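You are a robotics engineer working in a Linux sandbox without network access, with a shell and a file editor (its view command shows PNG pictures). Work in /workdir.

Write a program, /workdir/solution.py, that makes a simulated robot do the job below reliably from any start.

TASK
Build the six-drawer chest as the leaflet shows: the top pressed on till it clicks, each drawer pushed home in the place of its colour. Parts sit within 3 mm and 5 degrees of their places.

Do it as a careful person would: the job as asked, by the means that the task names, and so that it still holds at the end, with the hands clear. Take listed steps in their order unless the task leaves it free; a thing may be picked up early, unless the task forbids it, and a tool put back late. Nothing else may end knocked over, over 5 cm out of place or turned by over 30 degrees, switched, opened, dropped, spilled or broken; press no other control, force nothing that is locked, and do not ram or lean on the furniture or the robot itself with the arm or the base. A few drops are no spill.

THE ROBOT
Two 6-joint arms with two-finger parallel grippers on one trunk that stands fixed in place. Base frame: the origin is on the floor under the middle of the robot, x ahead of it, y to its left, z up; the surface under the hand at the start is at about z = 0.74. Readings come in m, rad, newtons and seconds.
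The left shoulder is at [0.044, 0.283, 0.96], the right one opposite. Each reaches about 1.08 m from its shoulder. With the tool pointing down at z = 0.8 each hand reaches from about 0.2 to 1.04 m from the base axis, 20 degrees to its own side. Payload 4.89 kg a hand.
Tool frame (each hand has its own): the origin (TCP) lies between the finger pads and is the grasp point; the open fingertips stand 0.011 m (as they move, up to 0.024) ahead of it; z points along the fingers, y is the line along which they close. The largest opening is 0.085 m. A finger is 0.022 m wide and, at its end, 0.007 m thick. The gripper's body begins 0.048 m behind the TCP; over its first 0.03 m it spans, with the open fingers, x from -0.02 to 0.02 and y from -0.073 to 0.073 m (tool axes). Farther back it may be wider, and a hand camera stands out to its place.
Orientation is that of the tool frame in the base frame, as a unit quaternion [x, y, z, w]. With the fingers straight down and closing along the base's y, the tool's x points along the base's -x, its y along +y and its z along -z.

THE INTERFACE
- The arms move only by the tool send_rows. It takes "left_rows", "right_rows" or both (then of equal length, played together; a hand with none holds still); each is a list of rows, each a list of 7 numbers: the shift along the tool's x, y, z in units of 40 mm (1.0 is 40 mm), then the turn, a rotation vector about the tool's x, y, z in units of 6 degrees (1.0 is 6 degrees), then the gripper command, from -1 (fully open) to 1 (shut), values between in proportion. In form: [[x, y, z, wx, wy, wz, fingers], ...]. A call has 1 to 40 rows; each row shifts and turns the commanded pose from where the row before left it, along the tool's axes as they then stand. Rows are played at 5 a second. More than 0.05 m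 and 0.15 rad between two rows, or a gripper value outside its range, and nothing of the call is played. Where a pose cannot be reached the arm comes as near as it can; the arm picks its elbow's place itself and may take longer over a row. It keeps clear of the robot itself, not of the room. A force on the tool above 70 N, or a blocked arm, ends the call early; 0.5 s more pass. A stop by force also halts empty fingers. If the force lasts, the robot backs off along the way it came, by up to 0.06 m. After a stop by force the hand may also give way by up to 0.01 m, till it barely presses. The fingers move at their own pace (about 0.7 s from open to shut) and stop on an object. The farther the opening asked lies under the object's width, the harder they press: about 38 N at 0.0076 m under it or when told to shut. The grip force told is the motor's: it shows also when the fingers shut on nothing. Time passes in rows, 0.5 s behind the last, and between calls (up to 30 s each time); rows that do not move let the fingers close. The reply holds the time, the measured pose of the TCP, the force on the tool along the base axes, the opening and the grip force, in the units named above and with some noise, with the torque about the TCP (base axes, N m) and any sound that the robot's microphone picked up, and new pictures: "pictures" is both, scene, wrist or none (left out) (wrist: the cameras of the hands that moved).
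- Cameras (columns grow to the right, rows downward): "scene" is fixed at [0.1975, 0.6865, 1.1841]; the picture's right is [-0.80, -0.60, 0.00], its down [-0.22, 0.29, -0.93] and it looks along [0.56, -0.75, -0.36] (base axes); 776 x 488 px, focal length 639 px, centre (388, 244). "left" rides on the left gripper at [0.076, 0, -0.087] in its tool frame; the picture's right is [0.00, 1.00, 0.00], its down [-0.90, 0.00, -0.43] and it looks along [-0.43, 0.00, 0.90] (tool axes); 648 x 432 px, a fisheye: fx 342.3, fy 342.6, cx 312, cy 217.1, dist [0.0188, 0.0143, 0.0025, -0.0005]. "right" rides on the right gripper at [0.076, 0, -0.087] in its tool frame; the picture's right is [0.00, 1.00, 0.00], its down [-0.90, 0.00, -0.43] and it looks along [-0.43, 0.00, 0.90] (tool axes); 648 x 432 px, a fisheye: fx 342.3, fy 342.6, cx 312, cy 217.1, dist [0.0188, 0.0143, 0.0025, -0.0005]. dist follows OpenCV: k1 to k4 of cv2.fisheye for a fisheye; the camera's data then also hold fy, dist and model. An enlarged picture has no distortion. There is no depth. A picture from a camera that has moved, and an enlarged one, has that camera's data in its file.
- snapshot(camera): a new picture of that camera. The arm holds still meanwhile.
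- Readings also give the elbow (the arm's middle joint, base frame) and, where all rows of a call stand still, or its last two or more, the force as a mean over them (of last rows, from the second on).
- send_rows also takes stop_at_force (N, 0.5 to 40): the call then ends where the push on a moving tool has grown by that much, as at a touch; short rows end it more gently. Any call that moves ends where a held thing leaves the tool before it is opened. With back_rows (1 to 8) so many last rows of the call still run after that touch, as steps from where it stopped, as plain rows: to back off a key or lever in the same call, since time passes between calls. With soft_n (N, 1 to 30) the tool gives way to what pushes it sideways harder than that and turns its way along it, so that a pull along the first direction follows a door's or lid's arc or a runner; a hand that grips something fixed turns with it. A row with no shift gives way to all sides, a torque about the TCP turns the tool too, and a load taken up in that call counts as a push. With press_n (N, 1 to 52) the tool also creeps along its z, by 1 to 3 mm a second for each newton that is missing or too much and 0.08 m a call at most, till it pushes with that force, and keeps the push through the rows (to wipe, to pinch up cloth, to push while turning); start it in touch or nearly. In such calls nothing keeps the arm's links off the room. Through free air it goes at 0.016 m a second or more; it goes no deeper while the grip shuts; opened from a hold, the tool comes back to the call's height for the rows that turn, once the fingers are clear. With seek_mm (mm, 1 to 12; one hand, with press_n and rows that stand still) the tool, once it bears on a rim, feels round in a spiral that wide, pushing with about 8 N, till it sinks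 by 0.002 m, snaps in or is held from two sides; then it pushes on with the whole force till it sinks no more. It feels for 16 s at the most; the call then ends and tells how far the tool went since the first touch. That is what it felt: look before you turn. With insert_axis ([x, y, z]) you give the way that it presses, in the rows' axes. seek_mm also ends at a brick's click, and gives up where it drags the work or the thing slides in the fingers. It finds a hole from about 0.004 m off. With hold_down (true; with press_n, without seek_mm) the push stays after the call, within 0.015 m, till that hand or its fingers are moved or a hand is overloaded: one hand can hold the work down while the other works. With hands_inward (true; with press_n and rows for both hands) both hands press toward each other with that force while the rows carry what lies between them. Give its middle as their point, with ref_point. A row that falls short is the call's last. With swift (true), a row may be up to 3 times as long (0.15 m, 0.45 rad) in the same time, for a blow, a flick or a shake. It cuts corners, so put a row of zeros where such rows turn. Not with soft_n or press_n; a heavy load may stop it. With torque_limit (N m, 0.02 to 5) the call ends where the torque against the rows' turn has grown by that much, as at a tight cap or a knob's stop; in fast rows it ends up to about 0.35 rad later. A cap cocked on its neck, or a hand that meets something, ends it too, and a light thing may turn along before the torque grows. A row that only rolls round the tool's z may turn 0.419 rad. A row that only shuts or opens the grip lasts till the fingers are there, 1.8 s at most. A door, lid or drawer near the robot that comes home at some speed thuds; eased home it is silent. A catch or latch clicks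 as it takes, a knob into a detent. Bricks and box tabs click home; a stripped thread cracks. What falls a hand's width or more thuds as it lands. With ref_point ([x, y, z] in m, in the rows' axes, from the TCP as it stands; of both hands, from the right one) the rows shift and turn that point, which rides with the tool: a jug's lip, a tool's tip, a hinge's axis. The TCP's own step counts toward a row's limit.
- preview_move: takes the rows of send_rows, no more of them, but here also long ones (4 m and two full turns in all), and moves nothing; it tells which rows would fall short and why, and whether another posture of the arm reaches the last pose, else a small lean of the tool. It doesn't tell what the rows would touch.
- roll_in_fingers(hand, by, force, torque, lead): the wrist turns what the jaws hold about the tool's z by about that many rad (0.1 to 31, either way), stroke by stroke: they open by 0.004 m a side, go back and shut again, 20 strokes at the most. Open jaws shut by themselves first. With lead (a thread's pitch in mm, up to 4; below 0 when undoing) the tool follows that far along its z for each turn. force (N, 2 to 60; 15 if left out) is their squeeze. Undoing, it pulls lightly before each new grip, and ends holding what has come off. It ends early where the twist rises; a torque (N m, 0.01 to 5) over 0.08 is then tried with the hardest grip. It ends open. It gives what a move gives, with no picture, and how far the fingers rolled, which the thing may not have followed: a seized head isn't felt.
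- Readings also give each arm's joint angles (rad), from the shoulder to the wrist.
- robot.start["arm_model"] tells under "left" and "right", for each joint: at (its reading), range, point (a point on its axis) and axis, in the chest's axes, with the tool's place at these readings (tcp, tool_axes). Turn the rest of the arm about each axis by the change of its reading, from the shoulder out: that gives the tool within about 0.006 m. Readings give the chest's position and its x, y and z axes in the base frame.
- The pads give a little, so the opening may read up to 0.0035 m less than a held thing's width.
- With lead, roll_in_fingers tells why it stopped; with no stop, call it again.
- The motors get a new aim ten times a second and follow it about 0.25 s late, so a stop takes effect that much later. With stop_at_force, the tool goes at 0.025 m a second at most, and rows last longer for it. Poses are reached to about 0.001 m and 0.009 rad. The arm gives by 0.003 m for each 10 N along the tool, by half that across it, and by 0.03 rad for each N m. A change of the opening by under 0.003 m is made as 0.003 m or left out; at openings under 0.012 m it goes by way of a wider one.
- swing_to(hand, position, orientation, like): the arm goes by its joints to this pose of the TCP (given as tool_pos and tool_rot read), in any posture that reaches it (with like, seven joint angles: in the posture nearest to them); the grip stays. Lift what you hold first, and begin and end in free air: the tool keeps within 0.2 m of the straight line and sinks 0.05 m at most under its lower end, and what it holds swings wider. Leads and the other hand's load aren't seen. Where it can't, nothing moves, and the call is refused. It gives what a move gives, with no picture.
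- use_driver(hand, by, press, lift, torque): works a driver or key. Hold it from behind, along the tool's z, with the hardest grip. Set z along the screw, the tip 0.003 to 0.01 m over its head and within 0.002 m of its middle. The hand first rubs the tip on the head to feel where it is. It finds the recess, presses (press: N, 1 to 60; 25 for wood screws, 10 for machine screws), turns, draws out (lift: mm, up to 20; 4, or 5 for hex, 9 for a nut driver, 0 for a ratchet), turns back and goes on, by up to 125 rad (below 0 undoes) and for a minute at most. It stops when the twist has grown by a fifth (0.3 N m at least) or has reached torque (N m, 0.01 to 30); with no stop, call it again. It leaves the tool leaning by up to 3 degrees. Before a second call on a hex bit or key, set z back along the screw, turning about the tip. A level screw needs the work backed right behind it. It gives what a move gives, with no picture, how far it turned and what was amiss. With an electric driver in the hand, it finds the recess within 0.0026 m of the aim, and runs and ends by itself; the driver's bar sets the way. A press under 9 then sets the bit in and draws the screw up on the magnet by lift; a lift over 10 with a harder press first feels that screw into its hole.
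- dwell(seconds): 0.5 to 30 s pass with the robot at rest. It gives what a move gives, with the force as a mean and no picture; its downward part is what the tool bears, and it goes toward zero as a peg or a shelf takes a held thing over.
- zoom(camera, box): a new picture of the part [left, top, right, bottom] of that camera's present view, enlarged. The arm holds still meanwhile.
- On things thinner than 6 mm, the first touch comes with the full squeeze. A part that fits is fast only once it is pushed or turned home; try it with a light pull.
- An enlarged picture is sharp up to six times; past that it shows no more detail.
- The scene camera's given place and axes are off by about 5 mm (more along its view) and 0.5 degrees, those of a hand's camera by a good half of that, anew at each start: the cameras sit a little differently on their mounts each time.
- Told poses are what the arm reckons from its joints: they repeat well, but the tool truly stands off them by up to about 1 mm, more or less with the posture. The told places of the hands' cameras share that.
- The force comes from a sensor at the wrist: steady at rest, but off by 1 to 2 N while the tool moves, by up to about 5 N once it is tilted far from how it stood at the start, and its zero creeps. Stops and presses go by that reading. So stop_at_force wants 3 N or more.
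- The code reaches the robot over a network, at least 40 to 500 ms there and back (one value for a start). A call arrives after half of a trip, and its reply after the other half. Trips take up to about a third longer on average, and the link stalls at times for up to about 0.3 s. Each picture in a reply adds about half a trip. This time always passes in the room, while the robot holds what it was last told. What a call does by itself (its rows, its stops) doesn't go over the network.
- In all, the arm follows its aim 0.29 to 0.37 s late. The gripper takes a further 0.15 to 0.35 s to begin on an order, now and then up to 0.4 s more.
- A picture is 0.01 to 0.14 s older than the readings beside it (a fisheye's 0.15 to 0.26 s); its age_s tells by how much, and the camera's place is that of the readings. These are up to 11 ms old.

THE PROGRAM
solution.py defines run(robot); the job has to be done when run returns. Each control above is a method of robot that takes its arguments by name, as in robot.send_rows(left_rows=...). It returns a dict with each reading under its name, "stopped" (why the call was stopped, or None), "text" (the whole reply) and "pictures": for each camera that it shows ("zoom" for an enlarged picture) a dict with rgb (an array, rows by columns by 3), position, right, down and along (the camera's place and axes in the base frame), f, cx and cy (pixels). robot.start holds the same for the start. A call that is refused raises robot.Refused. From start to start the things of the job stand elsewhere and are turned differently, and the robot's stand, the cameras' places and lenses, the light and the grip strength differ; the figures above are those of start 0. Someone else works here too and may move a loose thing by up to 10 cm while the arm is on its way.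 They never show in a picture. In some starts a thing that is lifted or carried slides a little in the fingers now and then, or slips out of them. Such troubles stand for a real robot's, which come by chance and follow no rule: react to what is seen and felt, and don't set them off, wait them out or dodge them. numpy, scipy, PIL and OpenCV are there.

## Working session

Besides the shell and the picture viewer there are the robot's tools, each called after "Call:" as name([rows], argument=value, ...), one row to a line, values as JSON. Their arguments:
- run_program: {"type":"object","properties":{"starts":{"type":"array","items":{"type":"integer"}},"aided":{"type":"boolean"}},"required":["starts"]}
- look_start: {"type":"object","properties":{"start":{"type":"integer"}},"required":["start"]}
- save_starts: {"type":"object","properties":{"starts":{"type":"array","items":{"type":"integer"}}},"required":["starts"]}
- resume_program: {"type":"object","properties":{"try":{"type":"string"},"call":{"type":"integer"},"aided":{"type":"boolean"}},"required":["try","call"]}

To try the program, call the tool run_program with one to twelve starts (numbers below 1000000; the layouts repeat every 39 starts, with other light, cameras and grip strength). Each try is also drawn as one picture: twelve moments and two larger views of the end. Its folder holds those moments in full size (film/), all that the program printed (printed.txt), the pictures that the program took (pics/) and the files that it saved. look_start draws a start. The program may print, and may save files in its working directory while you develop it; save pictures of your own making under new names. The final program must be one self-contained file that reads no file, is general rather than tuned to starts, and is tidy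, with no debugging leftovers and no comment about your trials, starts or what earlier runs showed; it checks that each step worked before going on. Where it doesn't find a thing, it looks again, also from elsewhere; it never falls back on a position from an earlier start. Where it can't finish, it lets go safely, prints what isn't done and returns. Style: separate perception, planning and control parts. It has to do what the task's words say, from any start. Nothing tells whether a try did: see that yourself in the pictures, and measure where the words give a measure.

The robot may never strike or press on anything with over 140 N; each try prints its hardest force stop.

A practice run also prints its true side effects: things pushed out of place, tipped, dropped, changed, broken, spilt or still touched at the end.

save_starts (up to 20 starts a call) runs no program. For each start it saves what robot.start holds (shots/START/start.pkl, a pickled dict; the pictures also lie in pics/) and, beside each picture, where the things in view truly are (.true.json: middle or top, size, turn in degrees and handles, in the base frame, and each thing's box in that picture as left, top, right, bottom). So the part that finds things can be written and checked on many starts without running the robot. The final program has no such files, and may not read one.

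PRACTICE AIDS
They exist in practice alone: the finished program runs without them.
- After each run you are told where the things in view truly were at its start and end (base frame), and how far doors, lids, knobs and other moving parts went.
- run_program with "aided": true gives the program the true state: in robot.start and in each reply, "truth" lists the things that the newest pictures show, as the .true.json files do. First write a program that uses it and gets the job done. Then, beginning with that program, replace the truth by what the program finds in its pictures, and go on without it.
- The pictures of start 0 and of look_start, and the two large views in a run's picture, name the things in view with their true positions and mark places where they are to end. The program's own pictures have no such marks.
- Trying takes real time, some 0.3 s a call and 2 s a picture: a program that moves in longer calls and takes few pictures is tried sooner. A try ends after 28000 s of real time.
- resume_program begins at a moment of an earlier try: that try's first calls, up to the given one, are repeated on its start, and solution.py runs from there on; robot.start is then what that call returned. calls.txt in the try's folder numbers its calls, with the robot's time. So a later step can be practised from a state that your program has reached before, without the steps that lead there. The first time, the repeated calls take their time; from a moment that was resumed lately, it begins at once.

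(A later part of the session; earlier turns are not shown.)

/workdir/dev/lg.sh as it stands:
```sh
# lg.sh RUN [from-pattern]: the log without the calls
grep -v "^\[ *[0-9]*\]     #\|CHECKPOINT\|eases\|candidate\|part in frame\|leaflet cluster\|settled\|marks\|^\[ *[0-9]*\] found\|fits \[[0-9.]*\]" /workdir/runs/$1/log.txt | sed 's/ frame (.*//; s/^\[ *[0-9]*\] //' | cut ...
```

Call:
run_program(starts=[1,3,4,5,6,7,8,9,10,11,12,13])

```text
start 1: the program ran to its end; ended at 1054 s after 426 calls; force stops 0; side effects: none; picture: runs/015_start1/film.png
truly, at the start (base frame, m): ribbed upright middle [0.9, 0.04, 0.811], turned -90.0 degrees; ribbed upright middle [0.9, 0.102, 0.811], turned -90.0 degrees; ribbed upright middle [0.9, 0.164, 0.811], turned -90.0 degrees; back sheet middle [0.88, 0.241, 0.811], turned 0.0 degrees; chest shelf middle [0.722, 0.002, 0.763], turned -90.0 degrees; chest shelf middle [0.722, 0.088, 0.763], turned -90.0 degrees; chest shelf middle [0.722, 0.174, 0.763], turned -90.0 degrees; chest shelf middle [0.722, 0.26, 0.763], turned -90.0 degrees; small yellow drawer middle [0.899, -0.362, 0.77], turned -90.0 degrees; small blue drawer middle [0.687, -0.287, 0.77], turned 90.0 degrees; small blue drawer middle [0.894, -0.494, 0.77], turned -96.0 degrees; small red drawer middle [0.899, -0.27, 0.77], turned -90.0 degrees; small red drawer middle [0.684, -0.489, 0.77], turned 53.0 degrees; small yellow drawer middle [0.729, -0.362, 0.77], turned -90.0 degrees; chest top middle [0.676, -0.14, 0.77], turned 100.0 degrees; chest kit board middle [0.805, -0.12, 0.758], turned -90.0 degrees
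truly, at the end (base frame, m): ribbed upright middle [0.866, -0.185, 0.821], turned -90.0 degrees; ribbed upright middle [0.866, -0.054, 0.821], turned -90.0 degrees; ribbed upright middle [0.866, -0.12, 0.821], turned -90.0 degrees; back sheet middle [0.922, -0.12, 0.821], turned -90.0 degrees; chest shelf middle [0.722, 0.002, 0.763], turned -90.0 degrees; chest shelf middle [0.722, 0.088, 0.763], turned -90.0 degrees; chest shelf middle [0.722, 0.174, 0.763], turned -90.0 degrees; chest shelf middle [0.722, 0.26, 0.763], turned -90.0 degrees; small yellow drawer middle [0.9, -0.362, 0.77], turned -90.0 degrees; small blue drawer middle [0.688, -0.287, 0.77], turned 90.0 degrees; small blue drawer middle [0.895, -0.494, 0.77], turned -96.0 degrees; small red drawer middle [0.9, -0.27, 0.77], turned -90.0 degrees; small red drawer middle [0.684, -0.489, 0.77], turned 53.0 degrees; small yellow drawer middle [0.73, -0.362, 0.77], turned -90.0 degrees; chest top middle [0.867, -0.12, 0.901], turned -90.0 degrees
the top: the top does not go home
the top: the top does not go home
the top: the top does not go home
the top: the top does not go home
the top: the top does not go home
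the top: the top does not go home
Stopping: the top did not go in
Not done: the top, the lower left shelf, the lower right shelf, the upper left shelf, the upper right shelf, the bottom left drawer, the bottom right drawer, the middle left drawer, the middle right drawer, the top left drawer, the top right drawer

start 3: the program ran to its end; ended at 1081 s after 521 calls; force stops 0; side effects: none; picture: runs/015_start3/film.png
truly, at the start (base frame, m): ribbed upright middle [0.9, 0.14, 0.811], turned -90.0 degrees; ribbed upright middle [0.9, 0.202, 0.811], turned -90.0 degrees; ribbed upright middle [0.9, 0.264, 0.811], turned -90.0 degrees; back sheet middle [0.88, 0.341, 0.811], turned 0.0 degrees; chest shelf middle [0.722, 0.102, 0.763], turned -90.0 degrees; chest shelf middle [0.722, 0.188, 0.763], turned -90.0 degrees; chest shelf middle [0.722, 0.274, 0.763], turned -90.0 degrees; chest shelf middle [0.722, 0.36, 0.763], turned -90.0 degrees; small yellow drawer middle [0.899, -0.262, 0.77], turned -90.0 degrees; small blue drawer middle [0.729, -0.17, 0.77], turned -90.0 degrees; small blue drawer middle [0.921, -0.379, 0.77], turned -147.0 degrees; small red drawer middle [0.899, -0.17, 0.77], turned -90.0 degrees; small red drawer middle [0.699, -0.376, 0.77], turned 174.0 degrees; small yellow drawer middle [0.697, -0.257, 0.77], turned -90.0 degrees; chest top middle [0.711, -0.02, 0.77], turned -90.0 degrees; chest kit board middle [0.805, -0.02, 0.758], turned -90.0 degrees
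truly, at the end (base frame, m): ribbed upright middle [0.866, 0.046, 0.821], turned -90.0 degrees; ribbed upright middle [0.866, -0.02, 0.821], turned -90.0 degrees; ribbed upright middle [0.866, -0.086, 0.821], turned -90.0 degrees; back sheet middle [0.923, -0.02, 0.821], turned -90.0 degrees; chest shelf middle [0.864, -0.053, 0.84], turned -90.0 degrees; chest shelf middle [0.864, -0.052, 0.799], turned -90.0 degrees; chest shelf middle [0.864, 0.013, 0.84], turned -90.0 degrees; chest shelf middle [0.864, 0.013, 0.799], turned -90.0 degrees; small yellow drawer middle [0.853, 0.012, 0.78], turned -90.0 degrees; small blue drawer middle [0.853, 0.013, 0.821], turned -90.0 degrees; small blue drawer middle [0.853, -0.052, 0.78], turned -90.0 degrees; small red drawer middle [0.853, 0.013, 0.862], turned -90.0 degrees; small red drawer middle [0.853, -0.054, 0.821], turned -90.0 degrees; small yellow drawer middle [0.853, -0.052, 0.862], turned -90.0 degrees; chest top middle [0.867, -0.02, 0.9], turned -90.0 degrees
the upper left shelf: the shelf is no longer where it was
the top right drawer: the yellow drawer slipped out of the right hand
The chest is built.

start 4: the program ran to its end; ended at 1137 s after 515 calls; force stops 0; side effects: none; picture: runs/015_start4/film.png
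truly, at the start (base frame, m): ribbed upright middle [0.9, 0.14, 0.811], turned -90.0 degrees; ribbed upright middle [0.9, 0.202, 0.811], turned -90.0 degrees; ribbed upright middle [0.9, 0.264, 0.811], turned -90.0 degrees; back sheet middle [0.88, 0.341, 0.811], turned 0.0 degrees; chest shelf middle [0.722, 0.102, 0.763], turned -90.0 degrees; chest shelf middle [0.722, 0.188, 0.763], turned -90.0 degrees; chest shelf middle [0.722, 0.274, 0.763], turned -90.0 degrees; chest shelf middle [0.722, 0.36, 0.763], turned -90.0 degrees; small yellow drawer middle [0.899, -0.262, 0.77], turned -90.0 degrees; small blue drawer middle [0.729, -0.17, 0.77], turned -90.0 degrees; small blue drawer middle [0.899, -0.354, 0.77], turned -90.0 degrees; small red drawer middle [0.899, -0.17, 0.77], turned -90.0 degrees; small red drawer middle [0.767, -0.387, 0.77], turned 2.0 degrees; small yellow drawer middle [0.664, -0.285, 0.77], turned -161.0 degrees; chest top middle [0.711, -0.02, 0.77], turned -90.0 degrees; chest kit board middle [0.805, -0.02, 0.758], turned -90.0 degrees
truly, at the end (base frame, m): ribbed upright middle [0.866, 0.045, 0.821], turned -90.0 degrees; ribbed upright middle [0.866, -0.02, 0.821], turned -90.0 degrees; ribbed upright middle [0.866, -0.086, 0.821], turned -90.0 degrees; back sheet middle [0.923, -0.02, 0.821], turned -90.0 degrees; chest shelf middle [0.864, -0.052, 0.84], turned -90.0 degrees; chest shelf middle [0.864, 0.013, 0.84], turned -90.0 degrees; chest shelf middle [0.864, -0.054, 0.799], turned -90.0 degrees; chest shelf middle [0.864, 0.012, 0.799], turned -90.0 degrees; small yellow drawer middle [0.852, -0.054, 0.862], turned -90.0 degrees; small blue drawer middle [0.852, 0.013, 0.821], turned -90.0 degrees; small blue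 drawer middle [0.853, -0.053, 0.78], turned -90.0 degrees; small red drawer middle [0.853, 0.013, 0.862], turned -90.0 degrees; small red drawer middle [0.853, -0.052, 0.821], turned -90.0 degrees; small yellow drawer middle [0.853, 0.013, 0.78], turned -90.0 degrees; chest top middle [0.867, -0.02, 0.9], turned -90.0 degrees
The chest is built.

start 5: the program ran to its end; ended at 1117 s after 536 calls; force stops 0; side effects: none; picture: runs/015_start5/film.png
truly, at the start (base frame, m): ribbed upright middle [0.9, 0.14, 0.811], turned -90.0 degrees; ribbed upright middle [0.9, 0.202, 0.811], turned -90.0 degrees; ribbed upright middle [0.9, 0.264, 0.811], turned -90.0 degrees; back sheet middle [0.88, 0.341, 0.811], turned 0.0 degrees; chest shelf middle [0.722, 0.102, 0.763], turned -90.0 degrees; chest shelf middle [0.722, 0.188, 0.763], turned -90.0 degrees; chest shelf middle [0.722, 0.274, 0.763], turned -90.0 degrees; chest shelf middle [0.722, 0.36, 0.763], turned -90.0 degrees; small yellow drawer middle [0.899, -0.262, 0.77], turned -90.0 degrees; small blue drawer middle [0.729, -0.17, 0.77], turned -90.0 degrees; small blue drawer middle [0.947, -0.408, 0.77], turned -8.0 degrees; small red drawer middle [0.875, -0.174, 0.77], turned 86.0 degrees; small red drawer middle [0.719, -0.407, 0.77], turned -23.0 degrees; small yellow drawer middle [0.693, -0.27, 0.77], turned 85.0 degrees; chest top middle [0.711, -0.02, 0.77], turned -90.0 degrees; chest kit board middle [0.805, -0.02, 0.758], turned -90.0 degrees
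truly, at the end (base frame, m): ribbed upright middle [0.866, 0.045, 0.821], turned -90.0 degrees; ribbed upright middle [0.866, -0.02, 0.821], turned -90.0 degrees; ribbed upright middle [0.866, -0.086, 0.821], turned -90.0 degrees; back sheet middle [0.923, -0.02, 0.821], turned -90.0 degrees; chest shelf middle [0.864, -0.054, 0.84], turned -90.0 degrees; chest shelf middle [0.864, 0.012, 0.84], turned -90.0 degrees; chest shelf middle [0.863, -0.053, 0.799], turned -90.0 degrees; chest shelf middle [0.864, 0.013, 0.799], turned -90.0 degrees; small yellow drawer middle [0.853, 0.013, 0.78], turned -90.0 degrees; small blue drawer middle [0.853, 0.014, 0.821], turned -90.0 degrees; small blue drawer middle [0.853, -0.053, 0.78], turned -90.0 degrees; small red drawer middle [0.853, -0.053, 0.821], turned -90.0 degrees; small red drawer middle [0.853, 0.014, 0.862], turned -90.0 degrees; small yellow drawer middle [0.853, -0.053, 0.862], turned -90.0 degrees; chest top middle [0.867, -0.02, 0.9], turned -90.0 degrees
the upper right shelf: the shelf is no longer where it was
The chest is built.

start 6: the program ran to its end; ended at 1011 s after 505 calls; force stops 0; side effects: none; picture: runs/015_start6/film.png
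truly, at the start (base frame, m): ribbed upright middle [0.85, 0.14, 0.811], turned -90.0 degrees; ribbed upright middle [0.85, 0.202, 0.811], turned -90.0 degrees; ribbed upright middle [0.85, 0.264, 0.811], turned -90.0 degrees; back sheet middle [0.83, 0.341, 0.811], turned 0.0 degrees; chest shelf middle [0.672, 0.102, 0.763], turned -90.0 degrees; chest shelf middle [0.672, 0.188, 0.763], turned -90.0 degrees; chest shelf middle [0.672, 0.274, 0.763], turned -90.0 degrees; chest shelf middle [0.672, 0.36, 0.763], turned -90.0 degrees; small yellow drawer middle [0.828, -0.256, 0.77], turned -88.0 degrees; small blue drawer middle [0.679, -0.17, 0.77], turned -90.0 degrees; small blue drawer middle [0.8, -0.43, 0.77], turned 46.0 degrees; small red drawer middle [0.849, -0.17, 0.77], turned -90.0 degrees; small red drawer middle [0.645, -0.386, 0.77], turned -28.0 degrees; small yellow drawer middle [0.679, -0.262, 0.77], turned -90.0 degrees; chest top middle [0.661, -0.02, 0.77], turned -90.0 degrees
truly, at the end (base frame, m): ribbed upright middle [0.816, 0.046, 0.821], turned -90.0 degrees; ribbed upright middle [0.816, -0.021, 0.821], turned -90.0 degrees; ribbed upright middle [0.816, -0.086, 0.821], turned -90.0 degrees; back sheet middle [0.872, -0.02, 0.821], turned -90.0 degrees; chest shelf middle [0.814, -0.054, 0.84], turned -90.0 degrees; chest shelf middle [0.814, 0.013, 0.84], turned -90.0 degrees; chest shelf middle [0.814, -0.054, 0.799], turned -90.0 degrees; chest shelf middle [0.814, 0.012, 0.799], turned -90.0 degrees; small yellow drawer middle [0.802, -0.053, 0.862], turned -90.0 degrees; small blue drawer middle [0.802, 0.014, 0.821], turned -90.0 degrees; small blue drawer middle [0.803, -0.053, 0.78], turned -90.0 degrees; small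 red drawer middle [0.802, 0.013, 0.862], turned -90.0 degrees; small red drawer middle [0.803, -0.053, 0.821], turned -90.0 degrees; small yellow drawer middle [0.803, 0.012, 0.78], turned -90.0 degrees; chest top middle [0.817, -0.02, 0.9], turned -90.0 degrees
The chest is built.

start 7: the program ran to its end; ended at 1150 s after 552 calls; force stops 0; side effects: none; picture: runs/015_start7/film.png
truly, at the start (base frame, m): ribbed upright middle [0.9, 0.09, 0.811], turned -90.0 degrees; ribbed upright middle [0.9, 0.152, 0.811], turned -90.0 degrees; ribbed upright middle [0.9, 0.214, 0.811], turned -90.0 degrees; back sheet middle [0.88, 0.291, 0.811], turned 0.0 degrees; chest shelf middle [0.722, 0.052, 0.763], turned -90.0 degrees; chest shelf middle [0.722, 0.138, 0.763], turned -90.0 degrees; chest shelf middle [0.722, 0.224, 0.763], turned -90.0 degrees; chest shelf middle [0.722, 0.31, 0.763], turned -90.0 degrees; small yellow drawer middle [0.899, -0.312, 0.77], turned -90.0 degrees; small blue drawer middle [0.729, -0.22, 0.77], turned -90.0 degrees; small blue drawer middle [0.9, -0.448, 0.77], turned -111.0 degrees; small red drawer middle [0.899, -0.22, 0.77], turned -90.0 degrees; small red drawer middle [0.671, -0.451, 0.77], turned 43.0 degrees; small yellow drawer middle [0.68, -0.327, 0.77], turned 89.0 degrees; chest top middle [0.711, -0.07, 0.77], turned -90.0 degrees
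truly, at the end (base frame, m): ribbed upright middle [0.866, -0.136, 0.821], turned -90.0 degrees; ribbed upright middle [0.866, -0.005, 0.821], turned -90.0 degrees; ribbed upright middle [0.866, -0.071, 0.821], turned -90.0 degrees; back sheet middle [0.922, -0.071, 0.821], turned -90.0 degrees; chest shelf middle [0.864, -0.103, 0.84], turned -90.0 degrees; chest shelf middle [0.864, -0.038, 0.84], turned -90.0 degrees; chest shelf middle [0.863, -0.104, 0.799], turned -90.0 degrees; chest shelf middle [0.864, -0.038, 0.799], turned -90.0 degrees; small yellow drawer middle [0.852, -0.037, 0.78], turned -90.0 degrees; small blue drawer middle [0.852, -0.037, 0.821], turned -90.0 degrees; small blue drawer middle [0.852, -0.103, 0.78], turned -90.0 degrees; small red drawer middle [0.853, -0.037, 0.862], turned -90.0 degrees; small red drawer middle [0.852, -0.103, 0.821], turned -90.0 degrees; small yellow drawer middle [0.852, -0.104, 0.862], turned -90.0 degrees; chest top middle [0.867, -0.07, 0.9], turned -90.0 degrees
The chest is built.

start 8: the program ran to its end; ended at 1199 s after 565 calls; force stops 0; side effects: none; picture: runs/015_start8/film.png
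truly, at the start (base frame, m): ribbed upright middle [0.9, 0.14, 0.811], turned -90.0 degrees; ribbed upright middle [0.9, 0.202, 0.811], turned -90.0 degrees; ribbed upright middle [0.9, 0.264, 0.811], turned -90.0 degrees; back sheet middle [0.88, 0.341, 0.811], turned 0.0 degrees; chest shelf middle [0.722, 0.102, 0.763], turned -90.0 degrees; chest shelf middle [0.722, 0.188, 0.763], turned -90.0 degrees; chest shelf middle [0.722, 0.274, 0.763], turned -90.0 degrees; chest shelf middle [0.722, 0.36, 0.763], turned -90.0 degrees; small yellow drawer middle [0.899, -0.262, 0.77], turned -90.0 degrees; small blue drawer middle [0.729, -0.17, 0.77], turned -90.0 degrees; small blue drawer middle [0.882, -0.414, 0.77], turned -93.0 degrees; small red drawer middle [0.899, -0.17, 0.77], turned -90.0 degrees; small red drawer middle [0.69, -0.433, 0.77], turned 93.0 degrees; small yellow drawer middle [0.707, -0.312, 0.77], turned 103.0 degrees; chest top middle [0.711, -0.02, 0.77], turned -90.0 degrees
truly, at the end (base frame, m): ribbed upright middle [0.866, 0.045, 0.821], turned -90.0 degrees; ribbed upright middle [0.866, -0.02, 0.821], turned -90.0 degrees; ribbed upright middle [0.866, -0.086, 0.821], turned -90.0 degrees; back sheet middle [0.922, -0.02, 0.821], turned -90.0 degrees; chest shelf middle [0.864, -0.053, 0.84], turned -90.0 degrees; chest shelf middle [0.864, 0.012, 0.84], turned -90.0 degrees; chest shelf middle [0.864, -0.054, 0.799], turned -90.0 degrees; chest shelf middle [0.864, 0.013, 0.799], turned -90.0 degrees; small yellow drawer middle [0.853, 0.012, 0.78], turned -90.0 degrees; small blue drawer middle [0.852, -0.052, 0.78], turned -90.0 degrees; small blue drawer middle [0.852, 0.014, 0.821], turned -90.0 degrees; small red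 drawer middle [0.853, -0.053, 0.821], turned -90.0 degrees; small red drawer middle [0.852, 0.014, 0.862], turned -90.0 degrees; small yellow drawer middle [0.852, -0.053, 0.862], turned -90.0 degrees; chest top middle [0.867, -0.02, 0.9], turned -90.0 degrees
the bottom left drawer: the yellow drawer is no longer where it was
The chest is built.

start 9: the program ran to its end; ended at 1102 s after 522 calls; force stops 0; side effects: none; picture: runs/015_start9/film.png
truly, at the start (base frame, m): ribbed upright middle [0.9, 0.14, 0.811], turned -90.0 degrees; ribbed upright middle [0.9, 0.202, 0.811], turned -90.0 degrees; ribbed upright middle [0.9, 0.264, 0.811], turned -90.0 degrees; back sheet middle [0.88, 0.341, 0.811], turned 0.0 degrees; chest shelf middle [0.722, 0.102, 0.763], turned -90.0 degrees; chest shelf middle [0.722, 0.188, 0.763], turned -90.0 degrees; chest shelf middle [0.722, 0.274, 0.763], turned -90.0 degrees; chest shelf middle [0.722, 0.36, 0.763], turned -90.0 degrees; small yellow drawer middle [0.899, -0.262, 0.77], turned -90.0 degrees; small blue drawer middle [0.729, -0.17, 0.77], turned -90.0 degrees; small blue drawer middle [0.901, -0.423, 0.77], turned 56.0 degrees; small red drawer middle [0.899, -0.17, 0.77], turned -90.0 degrees; small red drawer middle [0.742, -0.429, 0.77], turned -120.0 degrees; small yellow drawer middle [0.729, -0.262, 0.77], turned -90.0 degrees; chest top middle [0.711, -0.02, 0.77], turned -90.0 degrees
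truly, at the end (base frame, m): ribbed upright middle [0.866, 0.046, 0.821], turned -90.0 degrees; ribbed upright middle [0.866, -0.02, 0.821], turned -90.0 degrees; ribbed upright middle [0.866, -0.086, 0.821], turned -90.0 degrees; back sheet middle [0.923, -0.02, 0.821], turned -90.0 degrees; chest shelf middle [0.864, -0.053, 0.84], turned -90.0 degrees; chest shelf middle [0.864, 0.013, 0.84], turned -90.0 degrees; chest shelf middle [0.864, -0.053, 0.799], turned -90.0 degrees; chest shelf middle [0.864, 0.013, 0.799], turned -90.0 degrees; small yellow drawer middle [0.852, 0.014, 0.78], turned -90.0 degrees; small blue drawer middle [0.853, -0.053, 0.78], turned -90.0 degrees; small blue drawer middle [0.853, 0.014, 0.821], turned -90.0 degrees; small red drawer middle [0.851, 0.013, 0.862], turned -90.0 degrees; small red drawer middle [0.852, -0.052, 0.821], turned -90.0 degrees; small yellow drawer middle [0.852, -0.053, 0.862], turned -90.0 degrees; chest top middle [0.867, -0.02, 0.9], turned -90.0 degrees
the top left drawer: the red drawer slipped out of the right hand
The chest is built.

start 10: the program ran to its end; ended at 1085 s after 544 calls; force stops 0; side effects: none; picture: runs/015_start10/film.png
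truly, at the start (base frame, m): ribbed upright middle [0.9, 0.09, 0.811], turned -90.0 degrees; ribbed upright middle [0.9, 0.152, 0.811], turned -90.0 degrees; ribbed upright middle [0.9, 0.214, 0.811], turned -90.0 degrees; back sheet middle [0.88, 0.291, 0.811], turned 0.0 degrees; chest shelf middle [0.722, 0.052, 0.763], turned -90.0 degrees; chest shelf middle [0.722, 0.138, 0.763], turned -90.0 degrees; chest shelf middle [0.722, 0.224, 0.763], turned -90.0 degrees; chest shelf middle [0.722, 0.31, 0.763], turned -90.0 degrees; small yellow drawer middle [0.9, -0.362, 0.77], turned -76.0 degrees; small blue drawer middle [0.729, -0.22, 0.77], turned -90.0 degrees; small blue drawer middle [0.886, -0.498, 0.77], turned -100.0 degrees; small red drawer middle [0.899, -0.22, 0.77], turned -90.0 degrees; small red drawer middle [0.718, -0.421, 0.77], turned 115.0 degrees; small yellow drawer middle [0.729, -0.312, 0.77], turned -90.0 degrees; chest top middle [0.711, -0.07, 0.77], turned -90.0 degrees
truly, at the end (base frame, m): ribbed upright middle [0.866, -0.137, 0.821], turned -90.0 degrees; ribbed upright middle [0.866, -0.005, 0.821], turned -90.0 degrees; ribbed upright middle [0.866, -0.071, 0.821], turned -90.0 degrees; back sheet middle [0.922, -0.07, 0.821], turned -90.0 degrees; chest shelf middle [0.864, -0.104, 0.84], turned -90.0 degrees; chest shelf middle [0.864, -0.038, 0.84], turned -90.0 degrees; chest shelf middle [0.864, -0.103, 0.799], turned -90.0 degrees; chest shelf middle [0.864, -0.039, 0.799], turned -90.0 degrees; small yellow drawer middle [0.852, -0.037, 0.78], turned -90.0 degrees; small blue drawer middle [0.852, -0.037, 0.821], turned -90.0 degrees; small blue drawer middle [0.852, -0.104, 0.78], turned -90.0 degrees; small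 red drawer middle [0.852, -0.037, 0.862], turned -90.0 degrees; small red drawer middle [0.852, -0.103, 0.821], turned -90.0 degrees; small yellow drawer middle [0.852, -0.103, 0.862], turned -90.0 degrees; chest top middle [0.867, -0.071, 0.9], turned -90.0 degrees
The chest is built.

start 11: the program ran to its end; ended at 1298 s after 564 calls; force stops 0; side effects: none; picture: runs/015_start11/film.png
truly, at the start (base frame, m): ribbed upright middle [0.85, 0.04, 0.811], turned -90.0 degrees; ribbed upright middle [0.85, 0.102, 0.811], turned -90.0 degrees; ribbed upright middle [0.85, 0.164, 0.811], turned -90.0 degrees; back sheet middle [0.83, 0.241, 0.811], turned 0.0 degrees; chest shelf middle [0.672, 0.002, 0.763], turned -90.0 degrees; chest shelf middle [0.672, 0.088, 0.763], turned -90.0 degrees; chest shelf middle [0.672, 0.174, 0.763], turned -90.0 degrees; chest shelf middle [0.672, 0.26, 0.763], turned -90.0 degrees; small yellow drawer middle [0.849, -0.362, 0.77], turned -90.0 degrees; small blue drawer middle [0.679, -0.27, 0.77], turned -90.0 degrees; small blue drawer middle [0.85, -0.515, 0.77], turned -123.0 degrees; small red drawer middle [0.86, -0.262, 0.77], turned 100.0 degrees; small red drawer middle [0.686, -0.491, 0.77], turned -60.0 degrees; small yellow drawer middle [0.655, -0.365, 0.77], turned -96.0 degrees; chest top middle [0.661, -0.12, 0.77], turned -90.0 degrees; chest frame middle [0.816, -0.12, 0.821], turned -90.0 degrees
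truly, at the end (base frame, m): ribbed upright middle [0.816, -0.186, 0.821], turned -90.0 degrees; ribbed upright middle [0.816, -0.055, 0.821], turned -90.0 degrees; ribbed upright middle [0.816, -0.12, 0.821], turned -90.0 degrees; back sheet middle [0.872, -0.121, 0.821], turned -90.0 degrees; chest shelf middle [0.814, -0.153, 0.84], turned -90.0 degrees; chest shelf middle [0.814, -0.087, 0.84], turned -90.0 degrees; chest shelf middle [0.814, -0.153, 0.799], turned -90.0 degrees; chest shelf middle [0.814, -0.087, 0.799], turned -90.0 degrees; small yellow drawer middle [0.802, -0.152, 0.862], turned -90.0 degrees; small blue drawer middle [0.802, -0.087, 0.821], turned -90.0 degrees; small blue drawer middle [0.802, -0.153, 0.78], turned -90.0 degrees; small red drawer middle [0.802, -0.087, 0.862], turned -90.0 degrees; small red drawer middle [0.802, -0.153, 0.821], turned -90.0 degrees; small yellow drawer middle [0.802, -0.087, 0.78], turned -90.0 degrees; chest top middle [0.817, -0.12, 0.9], turned -90.0 degrees
the back sheet: the back sheet slipped out of the left hand
the lower left shelf: the shelf slipped out of the left hand
the middle left drawer: the blue drawer slipped out of the right hand
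The chest is built.

start 12: the program ran to its end; ended at 1139 s after 512 calls; force stops 0; side effects: none; picture: runs/015_start12/film.png
truly, at the start (base frame, m): ribbed upright middle [0.9, 0.04, 0.811], turned -90.0 degrees; ribbed upright middle [0.9, 0.102, 0.811], turned -90.0 degrees; ribbed upright middle [0.9, 0.164, 0.811], turned -90.0 degrees; back sheet middle [0.88, 0.241, 0.811], turned 0.0 degrees; chest shelf middle [0.722, 0.002, 0.763], turned -90.0 degrees; chest shelf middle [0.722, 0.088, 0.763], turned -90.0 degrees; chest shelf middle [0.722, 0.174, 0.763], turned -90.0 degrees; chest shelf middle [0.722, 0.26, 0.763], turned -90.0 degrees; small yellow drawer middle [0.897, -0.393, 0.77], turned -93.0 degrees; small blue drawer middle [0.73, -0.27, 0.77], turned -90.0 degrees; small blue drawer middle [0.926, -0.513, 0.77], turned 156.0 degrees; small red drawer middle [0.9, -0.27, 0.77], turned -90.0 degrees; small red drawer middle [0.747, -0.493, 0.77], turned -72.0 degrees; small yellow drawer middle [0.73, -0.362, 0.77], turned -90.0 degrees; chest top middle [0.711, -0.12, 0.77], turned -90.0 degrees; chest kit board middle [0.805, -0.12, 0.758], turned -90.0 degrees
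truly, at the end (base frame, m): ribbed upright middle [0.866, -0.185, 0.821], turned -90.0 degrees; ribbed upright middle [0.866, -0.054, 0.821], turned -90.0 degrees; ribbed upright middle [0.866, -0.12, 0.821], turned -90.0 degrees; back sheet middle [0.922, -0.12, 0.821], turned -90.0 degrees; chest shelf middle [0.864, -0.153, 0.84], turned -90.0 degrees; chest shelf middle [0.864, -0.087, 0.84], turned -90.0 degrees; chest shelf middle [0.864, -0.153, 0.799], turned -90.0 degrees; chest shelf middle [0.864, -0.087, 0.799], turned -90.0 degrees; small yellow drawer middle [0.852, -0.087, 0.78], turned -90.0 degrees; small blue drawer middle [0.852, -0.152, 0.78], turned -90.0 degrees; small blue drawer middle [0.852, -0.087, 0.821], turned -90.0 degrees; small red drawer middle [0.852, -0.086, 0.862], turned -90.0 degrees; small red drawer middle [0.852, -0.152, 0.821], turned -90.0 degrees; small yellow drawer middle [0.852, -0.153, 0.862], turned -90.0 degrees; chest top middle [0.867, -0.12, 0.9], turned -90.0 degrees
The chest is built.

start 13: the program ran to its end; ended at 1074 s after 514 calls; force stops 0; side effects: none; picture: runs/015_start13/film.png
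truly, at the start (base frame, m): ribbed upright middle [0.85, 0.14, 0.811], turned -90.0 degrees; ribbed upright middle [0.85, 0.202, 0.811], turned -90.0 degrees; ribbed upright middle [0.85, 0.264, 0.811], turned -90.0 degrees; back sheet middle [0.83, 0.341, 0.811], turned 0.0 degrees; chest shelf middle [0.672, 0.102, 0.763], turned -90.0 degrees; chest shelf middle [0.672, 0.188, 0.763], turned -90.0 degrees; chest shelf middle [0.672, 0.274, 0.763], turned -90.0 degrees; chest shelf middle [0.672, 0.36, 0.763], turned -90.0 degrees; small yellow drawer middle [0.849, -0.262, 0.77], turned -90.0 degrees; small blue drawer middle [0.679, -0.17, 0.77], turned -90.0 degrees; small blue drawer middle [0.876, -0.406, 0.77], turned 6.0 degrees; small red drawer middle [0.849, -0.17, 0.77], turned -90.0 degrees; small red drawer middle [0.733, -0.372, 0.77], turned -134.0 degrees; small yellow drawer middle [0.679, -0.262, 0.77], turned -90.0 degrees; chest top middle [0.661, -0.02, 0.77], turned -90.0 degrees; chest frame middle [0.816, -0.02, 0.821], turned -90.0 degrees
truly, at the end (base frame, m): ribbed upright middle [0.816, 0.046, 0.821], turned -90.0 degrees; ribbed upright middle [0.816, -0.02, 0.821], turned -90.0 degrees; ribbed upright middle [0.816, -0.086, 0.821], turned -90.0 degrees; back sheet middle [0.873, -0.02, 0.821], turned -90.0 degrees; chest shelf middle [0.814, -0.053, 0.84], turned -90.0 degrees; chest shelf middle [0.814, 0.013, 0.84], turned -90.0 degrees; chest shelf middle [0.814, -0.053, 0.799], turned -90.0 degrees; chest shelf middle [0.814, 0.012, 0.799], turned -90.0 degrees; small yellow drawer middle [0.803, 0.013, 0.78], turned -90.0 degrees; small blue drawer middle [0.803, 0.014, 0.821], turned -90.0 degrees; small blue drawer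 middle [0.803, -0.053, 0.78], turned -90.0 degrees; small red drawer middle [0.803, 0.014, 0.862], turned -90.0 degrees; small red drawer middle [0.803, -0.053, 0.821], turned -90.0 degrees; small yellow drawer middle [0.802, -0.053, 0.862], turned -90.0 degrees; chest top middle [0.817, -0.02, 0.9], turned -90.0 degrees
the bottom left drawer: the yellow drawer is no longer where it was
The chest is built.
```

```bash
cd /workdir; sed -n '/STEP the top/,$p' runs/015_start1/log.txt | grep -v "eases\|fits\|part in frame" | cut -c1-260 | head -50; echo; grep -h "heard" runs/015_start*/log.txt | sed 's/.*| //' | cut -c1-150 | sort | uniq -c
```

```text
[ 574] STEP the top grey
[ 587]   still there top 0.92 (0.55 0.17 -0.36 | -0.00 0.00 0.03)
[ 587]   marks top [0.54 0.  ]
[ 602]   gauge top 0.96 moved (0.23 -0.06 -0.02 | 0.01 -0.03 0.02) frame (866.24 -120.18 752.52 | 0.00 -0.00 -0.16)
[ 602] CHECKPOINT call 167 t=None fetched
[ 628]   gauge top 0.96 moved (-0.15 0.17 -0.65 | -0.02 0.01 -0.06) frame (866.66 -119.23 752.86 | 0.00 -0.00 0.14)
[ 633]   settled after 2 [[-0.22, -0.09, -0.19], [0.33, -0.09, -0.95]]
[ 638]     #175 t=429 right [ 865.4 -120.   921.3] err [0. 0. 0.] [0. 0. 0.] F [-1.2  0.1 -1.1] T [0.17, -0.13, -0.07] gap 14.1 | stopped in row 14 (right hand): the force on the tool changed by as much as was asked; the commanded pose now lies on the row's li
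[ 638]   down (0.22 -0.26 0.67 | 0.08 -0.02 -0.18) [-1.2  0.1 -1.1]
[ 644]   gauge top 0.93 moved (-0.14 -0.07 0.46 | -0.09 -0.02 0.06) frame (866.64 -119.23 752.88 | 0.00 -0.00 0.14)
[ 648]     #178 t=432 right [ 865.4 -120.   921.2] err [ 0.   0.  -0.1] [0. 0. 0.] F [-0.9 -0.4 -1.6] T [0.13, -0.07, -0.06] gap 45.1 | heard: snap
[ 656]   seat top 0.88 (0.13 -0.34 0.95 | -0.03 0.03 -0.14) frame (866.10 -119.74 752.94 | 0.00 -0.00 0.20)
[ 669]   pushed False [-0.6 -0.2 -0.1] [-0.16 -0.04  1.29]
[ 688]   seat top 0.88 (0.11 -0.35 1.08 | -0.04 0.02 -0.13) frame (866.14 -119.71 753.01 | 0.00 -0.00 0.16)
[ 699]   pushed False [ 0.1  0.2 -0.4] [ 0.12 -0.13  2.22]
[ 718]   seat top 0.88 (0.15 -0.33 0.99 | -0.03 0.02 -0.13) frame (866.14 -119.62 752.93 | 0.00 -0.00 0.13)
[ 730]   pushed False [-0.   0.9 -0.5] [-0.38 -0.18  2.  ]
[ 755]   seat top 0.87 (0.13 -0.33 0.93 | -0.04 0.01 -0.15) frame (866.17 -119.65 753.12 | 0.00 -0.00 0.16)
[ 767]   pushed False [ 0.1  0.  -0.1] [-0.27  0.25  0.11]
[ 774]     #216 t=528 right [ 865.6 -120.   943.4] err [0. 0. 0.] [0. 0. 0.] F [-0.5 -0.1  2.9] T [-0.02, -0.05, 0.03] gap 0.0 | stopped in row 14 (right hand): the force on the tool changed by as much as was asked; the commanded pose now lies on the row's lin
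[ 780] TROUBLE the top does not go home
[ 792]   seat top 0.9 (0.11 -0.35 1.08 | -0.03 0.03 -0.13) frame (866.22 -119.68 752.89 | 0.00 -0.00 0.16)
[ 802]   pushed False [ 0.5 -1.2 -0. ] [-0.72  0.29  0.47]
[ 820]   seat top 0.86 (0.12 -0.36 1.09 | -0.02 0.04 -0.12) frame (866.10 -119.64 752.83 | 0.00 -0.00 0.13)
[ 830]   pushed False [-0.2 -0.1 -0.1] [-0.76  0.33 -0.15]
[ 852]   seat top 0.87 (0.14 -0.32 1.08 | -0.05 0.04 -0.12) frame (866.18 -119.60 752.84 | 0.00 -0.00 0.13)
[ 861]   pushed False [ 0.3 -0.4  0.1] [-0.49 -0.32 -0.28]
[ 868]     #248 t=609 right [ 865.2 -120.1  943.2] err [0. 0. 0.] [0. 0. 0.] F [-5.4 -2.1 38.7] T [0.06, 0.01, 0.02] gap 0.0 | stopped in row 14 (right hand): the force on the tool changed by as much as was asked; the commanded pose now lies on the row's line,
[ 881]   seat top 0.89 (0.13 -0.33 1.07 | -0.04 0.02 -0.13) frame (866.08 -119.74 752.87 | 0.00 -0.00 0.14)
[ 890]   pushed False [ 0.   0.2 -0.1] [-0.35  0.08  2.17]
[ 896]     #258 t=634 right [ 865.3 -119.5  943.3] err [0. 0. 0.] [0. 0. 0.] F [-1.1 -0.4  3.4] T [0.03, -0.05, 0.02] gap 0.0 | stopped in row 14 (right hand): the force on the tool changed by as much as was asked; the commanded pose now lies on the row's line
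[ 902] TROUBLE the top does not go home
[ 911]   seat top 0.87 (0.12 -0.33 1.17 | -0.03 0.03 -0.13) frame (866.17 -119.66 752.97 | 0.00 -0.00 0.13)
[ 921]   pushed False [-0.2 -0.1 -0.2] [-0.08  0.14  1.53]
[ 942]   seat top 0.88 (0.14 -0.34 1.06 | -0.04 0.04 -0.13) frame (866.09 -119.61 752.96 | 0.00 -0.00 0.12)
[ 951]   pushed False [-0.4  0.   0.1] [-0.21 -0.09  0.42]
[ 972]   seat top 0.9 (0.14 -0.32 1.12 | -0.04 0.05 -0.14) frame (866.19 -119.59 752.96 | 0.00 -0.00 0.17)
[ 982]   pushed False [-0.4  0.3  0. ] [-0.81 -0.24  0.11]
[1005]   seat top 0.88 (0.12 -0.32 1.13 | -0.06 0.04 -0.13) frame (866.28 -119.55 752.95 | 0.00 -0.00 0.15)
[1015]   pushed False [-0.2  0.1 -0.1] [-0.6   0.15  0.18]
[1023]     #299 t=736 right [ 865.3 -119.6  943.4] err [0. 0. 0.] [0. 0. 0.] F [-1.6  0.6  3.3] T [-0.03, -0.05, 0.03] gap 0.0 | stopped in row 15 (right hand): the force on the tool changed by as much as was asked; the commanded pose now lies on the row's lin
[1030] TROUBLE the top does not go home
[1038]   seat top 0.89 (0.11 -0.36 1.12 | -0.02 0.05 -0.12) frame (866.16 -119.62 752.93 | 0.00 -0.00 0.14)
[1048]   pushed False [-0.1  0.5 -0.3] [-0.65  0.    0.44]
[1067]   seat top 0.9 (0.15 -0.35 1.00 | -0.02 0.04 -0.12) frame (866.08 -119.48 752.83 | 0.00 -0.00 0.14)
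[1077]   pushed False [-0.5  0.6  0. ] [-0.8  -0.14  0.86]
[1096]   seat top 0.88 (0.12 -0.33 1.05 | -0.05 0.03 -0.13) frame (866.25 -119.55 752.88 | 0.00 -0.00 0.14)
[1107]   pushed False [-0.7  0.5 -0.2] [-0.47  0.07  0.29]
[1128]   seat top 0.88 (0.13 -0.34 1.04 | -0.01 0.02 -0.13) frame (866.18 -119.45 752.93 | 0.00 -0.00 0.13)
[1137]   pushed False [ 0.   0.  -0.4] [-0.52  0.22  0.7 ]

     12 heard: snap
      1 heard: thud / stopped in row 10 (right hand): the held thing left the tool; the commanded pose is now the measured one
```

View /workdir/runs/015_start11/film.png

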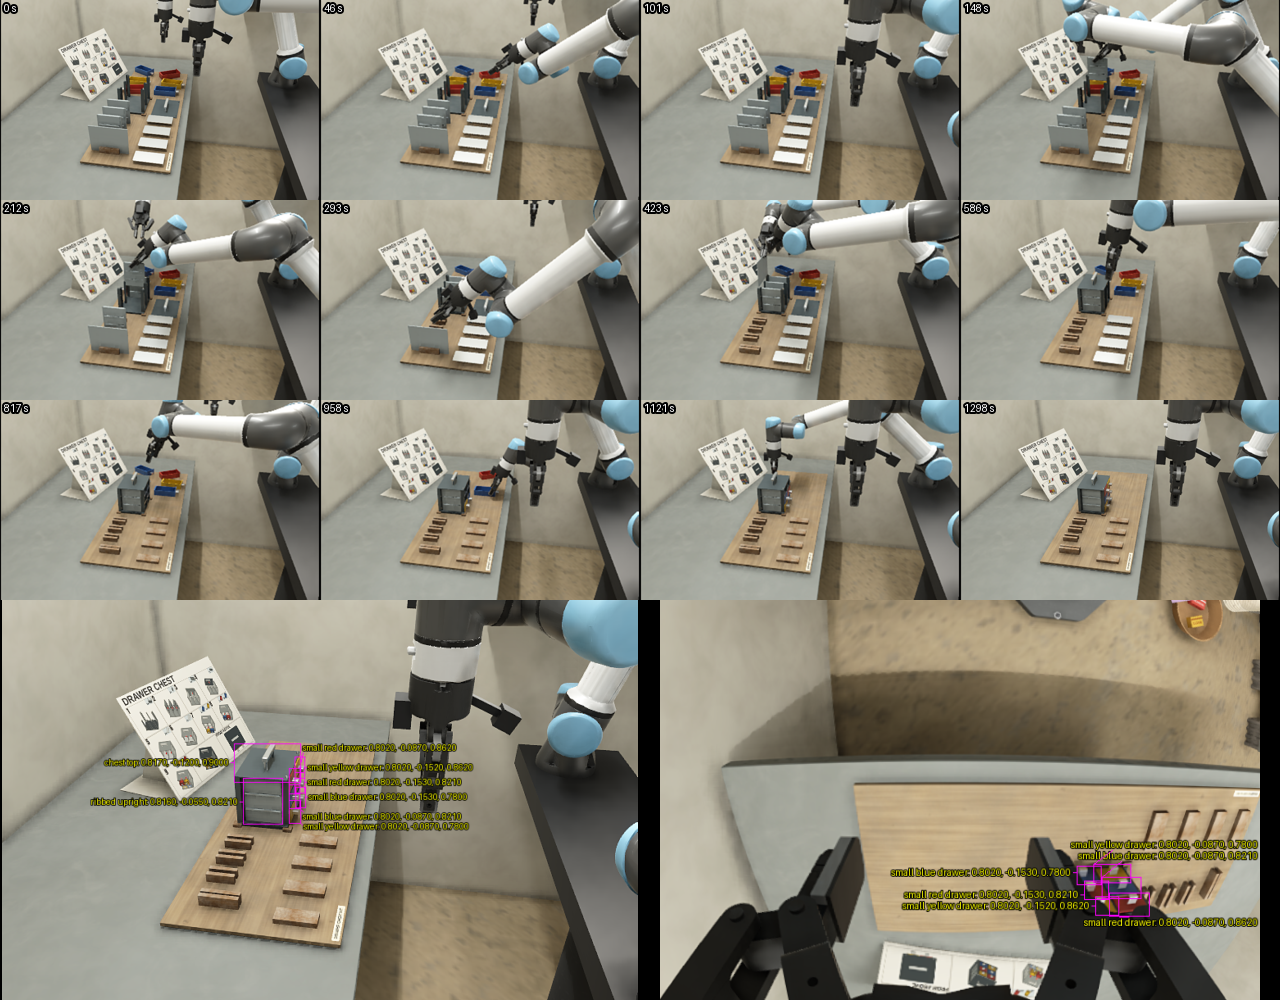

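```bash
cd /workdir; for s in 3 4 5 6 7 8; do echo == $s; sed -n '/STEP the top grey/,/STEP the lower left/p' runs/015_start$s/log.txt | grep "down\|seat\|heard\|pushed\|stopped" | sed 's/^\[ *[0-9]*\] *//; s/frame (.*//; s/err.*F/F/; s/the force on the tool.*//' | cut -c1-170; done; grep -n "" runs/015_start1/calls.txt | sed -n 173,180p | cut -c1-200
```

```text
== 3
#168 t=363 right [865.6 -20.5 923.4] F [ 0.1  1.4 -0.2] T [-0.3, 0.0, 0.03] gap 14.0 | stopped in row 12 (right hand): 
down (0.04 -0.69 2.63 | -0.01 -0.23 0.13) [ 0.1  1.4 -0.2]
seat top 0.86 (-0.18 -0.07 1.68 | 0.03 -0.02 -0.21) 
pushed False [ 0.2  0.3 -0.4] [-0.13  1.27  0.75]
#179 t=384 right [865.6 -19.1 944.3] F [-2.4  0.8 24.1] T [-0.16, 0.07, 0.01] gap 0.0 | heard: snap
seat top 0.87 (-0.29 -0.06 0.05 | 0.00 -0.03 -0.17) 
== 4
#179 t=413 right [865.3 -19.8 922.3] F [-0.8 -0.4  3.1] T [0.07, -0.09, -0.06] gap 13.9 | stopped in row 16 (right hand): 
down (-0.39 -0.37 1.31 | -0.05 0.07 0.10) [-0.83 -0.45  3.06]
seat top 0.84 (-0.48 0.07 1.13 | -0.03 0.04 0.15) 
pushed False [ 0.  -0.6 -0.2] [-0.88 -0.36 -0.36]
#190 t=435 right [865.  -21.  944.4] F [-3.8 -0.5 22.2] T [0.04, -0.03, -0.09] gap 0.0 | heard: snap
seat top 0.84 (-0.15 0.05 -0.13 | -0.05 0.03 0.15) 
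== 5
#177 t=377 right [865.9 -19.3 922.2] F [-0.2 -1.1 -2.6] T [0.19, -0.08, -0.02] gap 14.0 | stopped in row 14 (right hand): 
down (0.16 -0.13 0.94 | -0.15 0.10 0.00) [-0.2 -1.1 -2.6]
seat top 0.91 (0.12 0.09 1.37 | -0.06 0.04 -0.08) 
pushed False [ 0.4  0.4 -0.4] [-0.36 -0.87 -0.77]
#188 t=398 right [865.2 -19.6 944.3] F [-3.8 -1.3 20.5] T [0.14, 0.01, -0.05] gap 0.0 | heard: snap
seat top 0.88 (-0.24 -0.02 0.09 | -0.06 -0.02 -0.10) 
== 6
#174 t=361 right [815.7 -20.8 921.4] F [-1.  -0.5  3.9] T [0.03, -0.04, -0.01] gap 13.7 | stopped in row 16 (right hand): 
down (0.08 0.06 1.48 | 0.05 0.23 0.02) [-0.95 -0.46  3.87]
seat top 0.82 (-0.12 0.43 1.19 | -0.01 -0.02 0.14) 
pushed False [ 0.1 -0.2  0.1] [0.11 0.67 2.38]
#185 t=381 right [815.1 -21.1 941.7] F [-3.2 -0.9 27.7] T [-0.19, 0.13, 0.0] gap 0.0 | heard: snap
seat top 0.81 (-0.28 0.04 0.10 | -0.07 0.01 0.08) 
== 7
#208 t=445 right [865.9 -70.7 921.5] F [ 0.6  0.2 -1.8] T [-0.03, 0.09, 0.04] gap 14.0 | stopped in row 14 (right hand): 
down (0.20 -0.03 1.08 | -0.14 0.04 -0.19) [ 0.6  0.2 -1.8]
seat top 0.95 (0.19 0.19 1.16 | -0.01 0.04 -0.13) 
pushed False [ 1.  -0.4 -0.1] [0.91 0.26 1.66]
#219 t=466 right [865.3 -64.5 943.7] F [-1.6  0.4 23.9] T [-0.18, 0.15, 0.01] gap 0.0 | heard: snap
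seat top 0.92 (-0.16 -0.03 -0.63 | -0.03 0.02 -0.13) 
== 8
#185 t=404 right [865.2 -19.7 922.2] F [-0.3 -1.8 -1.3] T [0.22, -0.06, -0.01] gap 14.0 | stopped in row 14 (right hand): 
down (-0.11 0.27 1.81 | -0.01 -0.04 0.03) [-0.3 -1.8 -1.3]
seat top 0.94 (0.01 0.40 1.32 | -0.02 0.01 0.03) 
pushed False [-0.4 -0.2 -0.2] [ 0.04 -1.36  2.11]
#196 t=426 right [865.2 -21.  944.1] F [-4.8 -2.6 26.1] T [0.13, 0.11, 0.0] gap 0.0 | heard: snap
seat top 0.91 (-0.13 -0.02 -0.13 | -0.02 -0.01 0.02) 
173:173 423.0 s send_rows
174:174 425.0 s send_rows
175:175 428.7 s send_rows
176:176 429.1 s zoom
177:177 429.7 s zoom
178:178 431.9 s send_rows
179:179 433.8 s send_rows
180:180 437.8 s send_rows
```

```bash
cd /workdir; for s in 3 5 8 9 11 13; do echo == $s; grep -B7 "TROUBLE" runs/015_start$s/log.txt | grep -v "eases\|fits\|CHECK\|part in frame\|marks" | sed 's/^\[ *[0-9]*\] *//; s/frame (.*//; s/err.*F/F/; s/; the commanded.*//' | cut -c1-190 | grep -v "^seat\|^pushed\|^--"; done
```

```text
== 3
STEP the upper left shelf grey
still there shelf 0.21 (5.81 3.05 0.14 | -0.00 0.00 -2.95)
TROUBLE the shelf is no longer where it was
still there yellow drawer 0.97 (-0.13 0.15 -0.70 | -0.00 -0.00 -0.00)
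gauge yellow drawer 0.95 moved (0.57 0.15 -0.27 | 0.11 -0.04 -0.16) 
#467 t=986 right [ 677.5 -176.   885.4] F [-0.7 -0.6 -0.1] T [0.06, -0.11, 0.01] gap 0.0 | stopped in row 6 (right hand): the held thing left the tool
TROUBLE the yellow drawer slipped out of the right hand
== 5
STEP the upper right shelf grey
still there shelf 0.27 (7.16 5.85 0.67 | 0.00 -0.00 -9.44)
TROUBLE the shelf is no longer where it was
== 8
STEP the bottom left drawer yellow
still there yellow drawer 0.14 (1.65 -10.39 0.20 | -0.00 -0.00 -0.61)
TROUBLE the yellow drawer is no longer where it was
== 9
still there red drawer 1.0 (0.77 0.01 -0.62 | 0.00 -0.00 0.07)
gauge red drawer 0.99 moved (0.29 0.09 -1.10 | -0.02 -0.26 -0.02) 
#444 t=952 right [709.7 -56.  837.5] F [ 0.5 -0.1  0.6] T [-0.01, 0.09, 0.01] gap 0.0 | stopped in row 24 (right hand): the held thing left the tool
TROUBLE the red drawer slipped out of the right hand
== 11
STEP the back sheet grey
still there back sheet 0.89 (-1.32 -0.16 0.36 | -0.05 -0.00 -0.03)
#127 t=302 left [784.6 241.9 928.8] F [-0.3 -1.   3. ] T [0.17, 0.31, 0.09] gap 0.0 | stopped in row 7 (left hand): the held thing left the tool
TROUBLE the back sheet slipped out of the left hand
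STEP the lower left shelf grey
still there shelf 0.99 (0.38 0.22 -1.04 | -0.00 -0.00 0.02)
#233 t=555 left [621.2 260.9 832.9] F [-0.2 -0.8  2.3] T [0.12, 0.23, 0.03] gap 20.7 | stopped in row 7 (left hand): the held thing left the tool
TROUBLE the shelf slipped out of the left hand
still there blue drawer 0.94 (-0.19 -0.35 -0.55 | 0.00 -0.00 0.03)
gauge blue drawer 0.95 moved (0.21 0.36 -0.58 | 0.01 -0.11 -0.01) 
#416 t=967 right [ 643.2 -144.8  957.6] F [-0.1 -1.  -0.2] T [0.14, -0.06, 0.05] gap 0.0 | heard: thud / stopped in row 10 (right hand): the held thing left the tool
TROUBLE the blue drawer slipped out of the right hand
== 13
STEP the bottom left drawer yellow
still there yellow drawer 0.1 (9.61 9.55 0.46 | 0.00 -0.00 1.84)
TROUBLE the yellow drawer is no longer where it was
```

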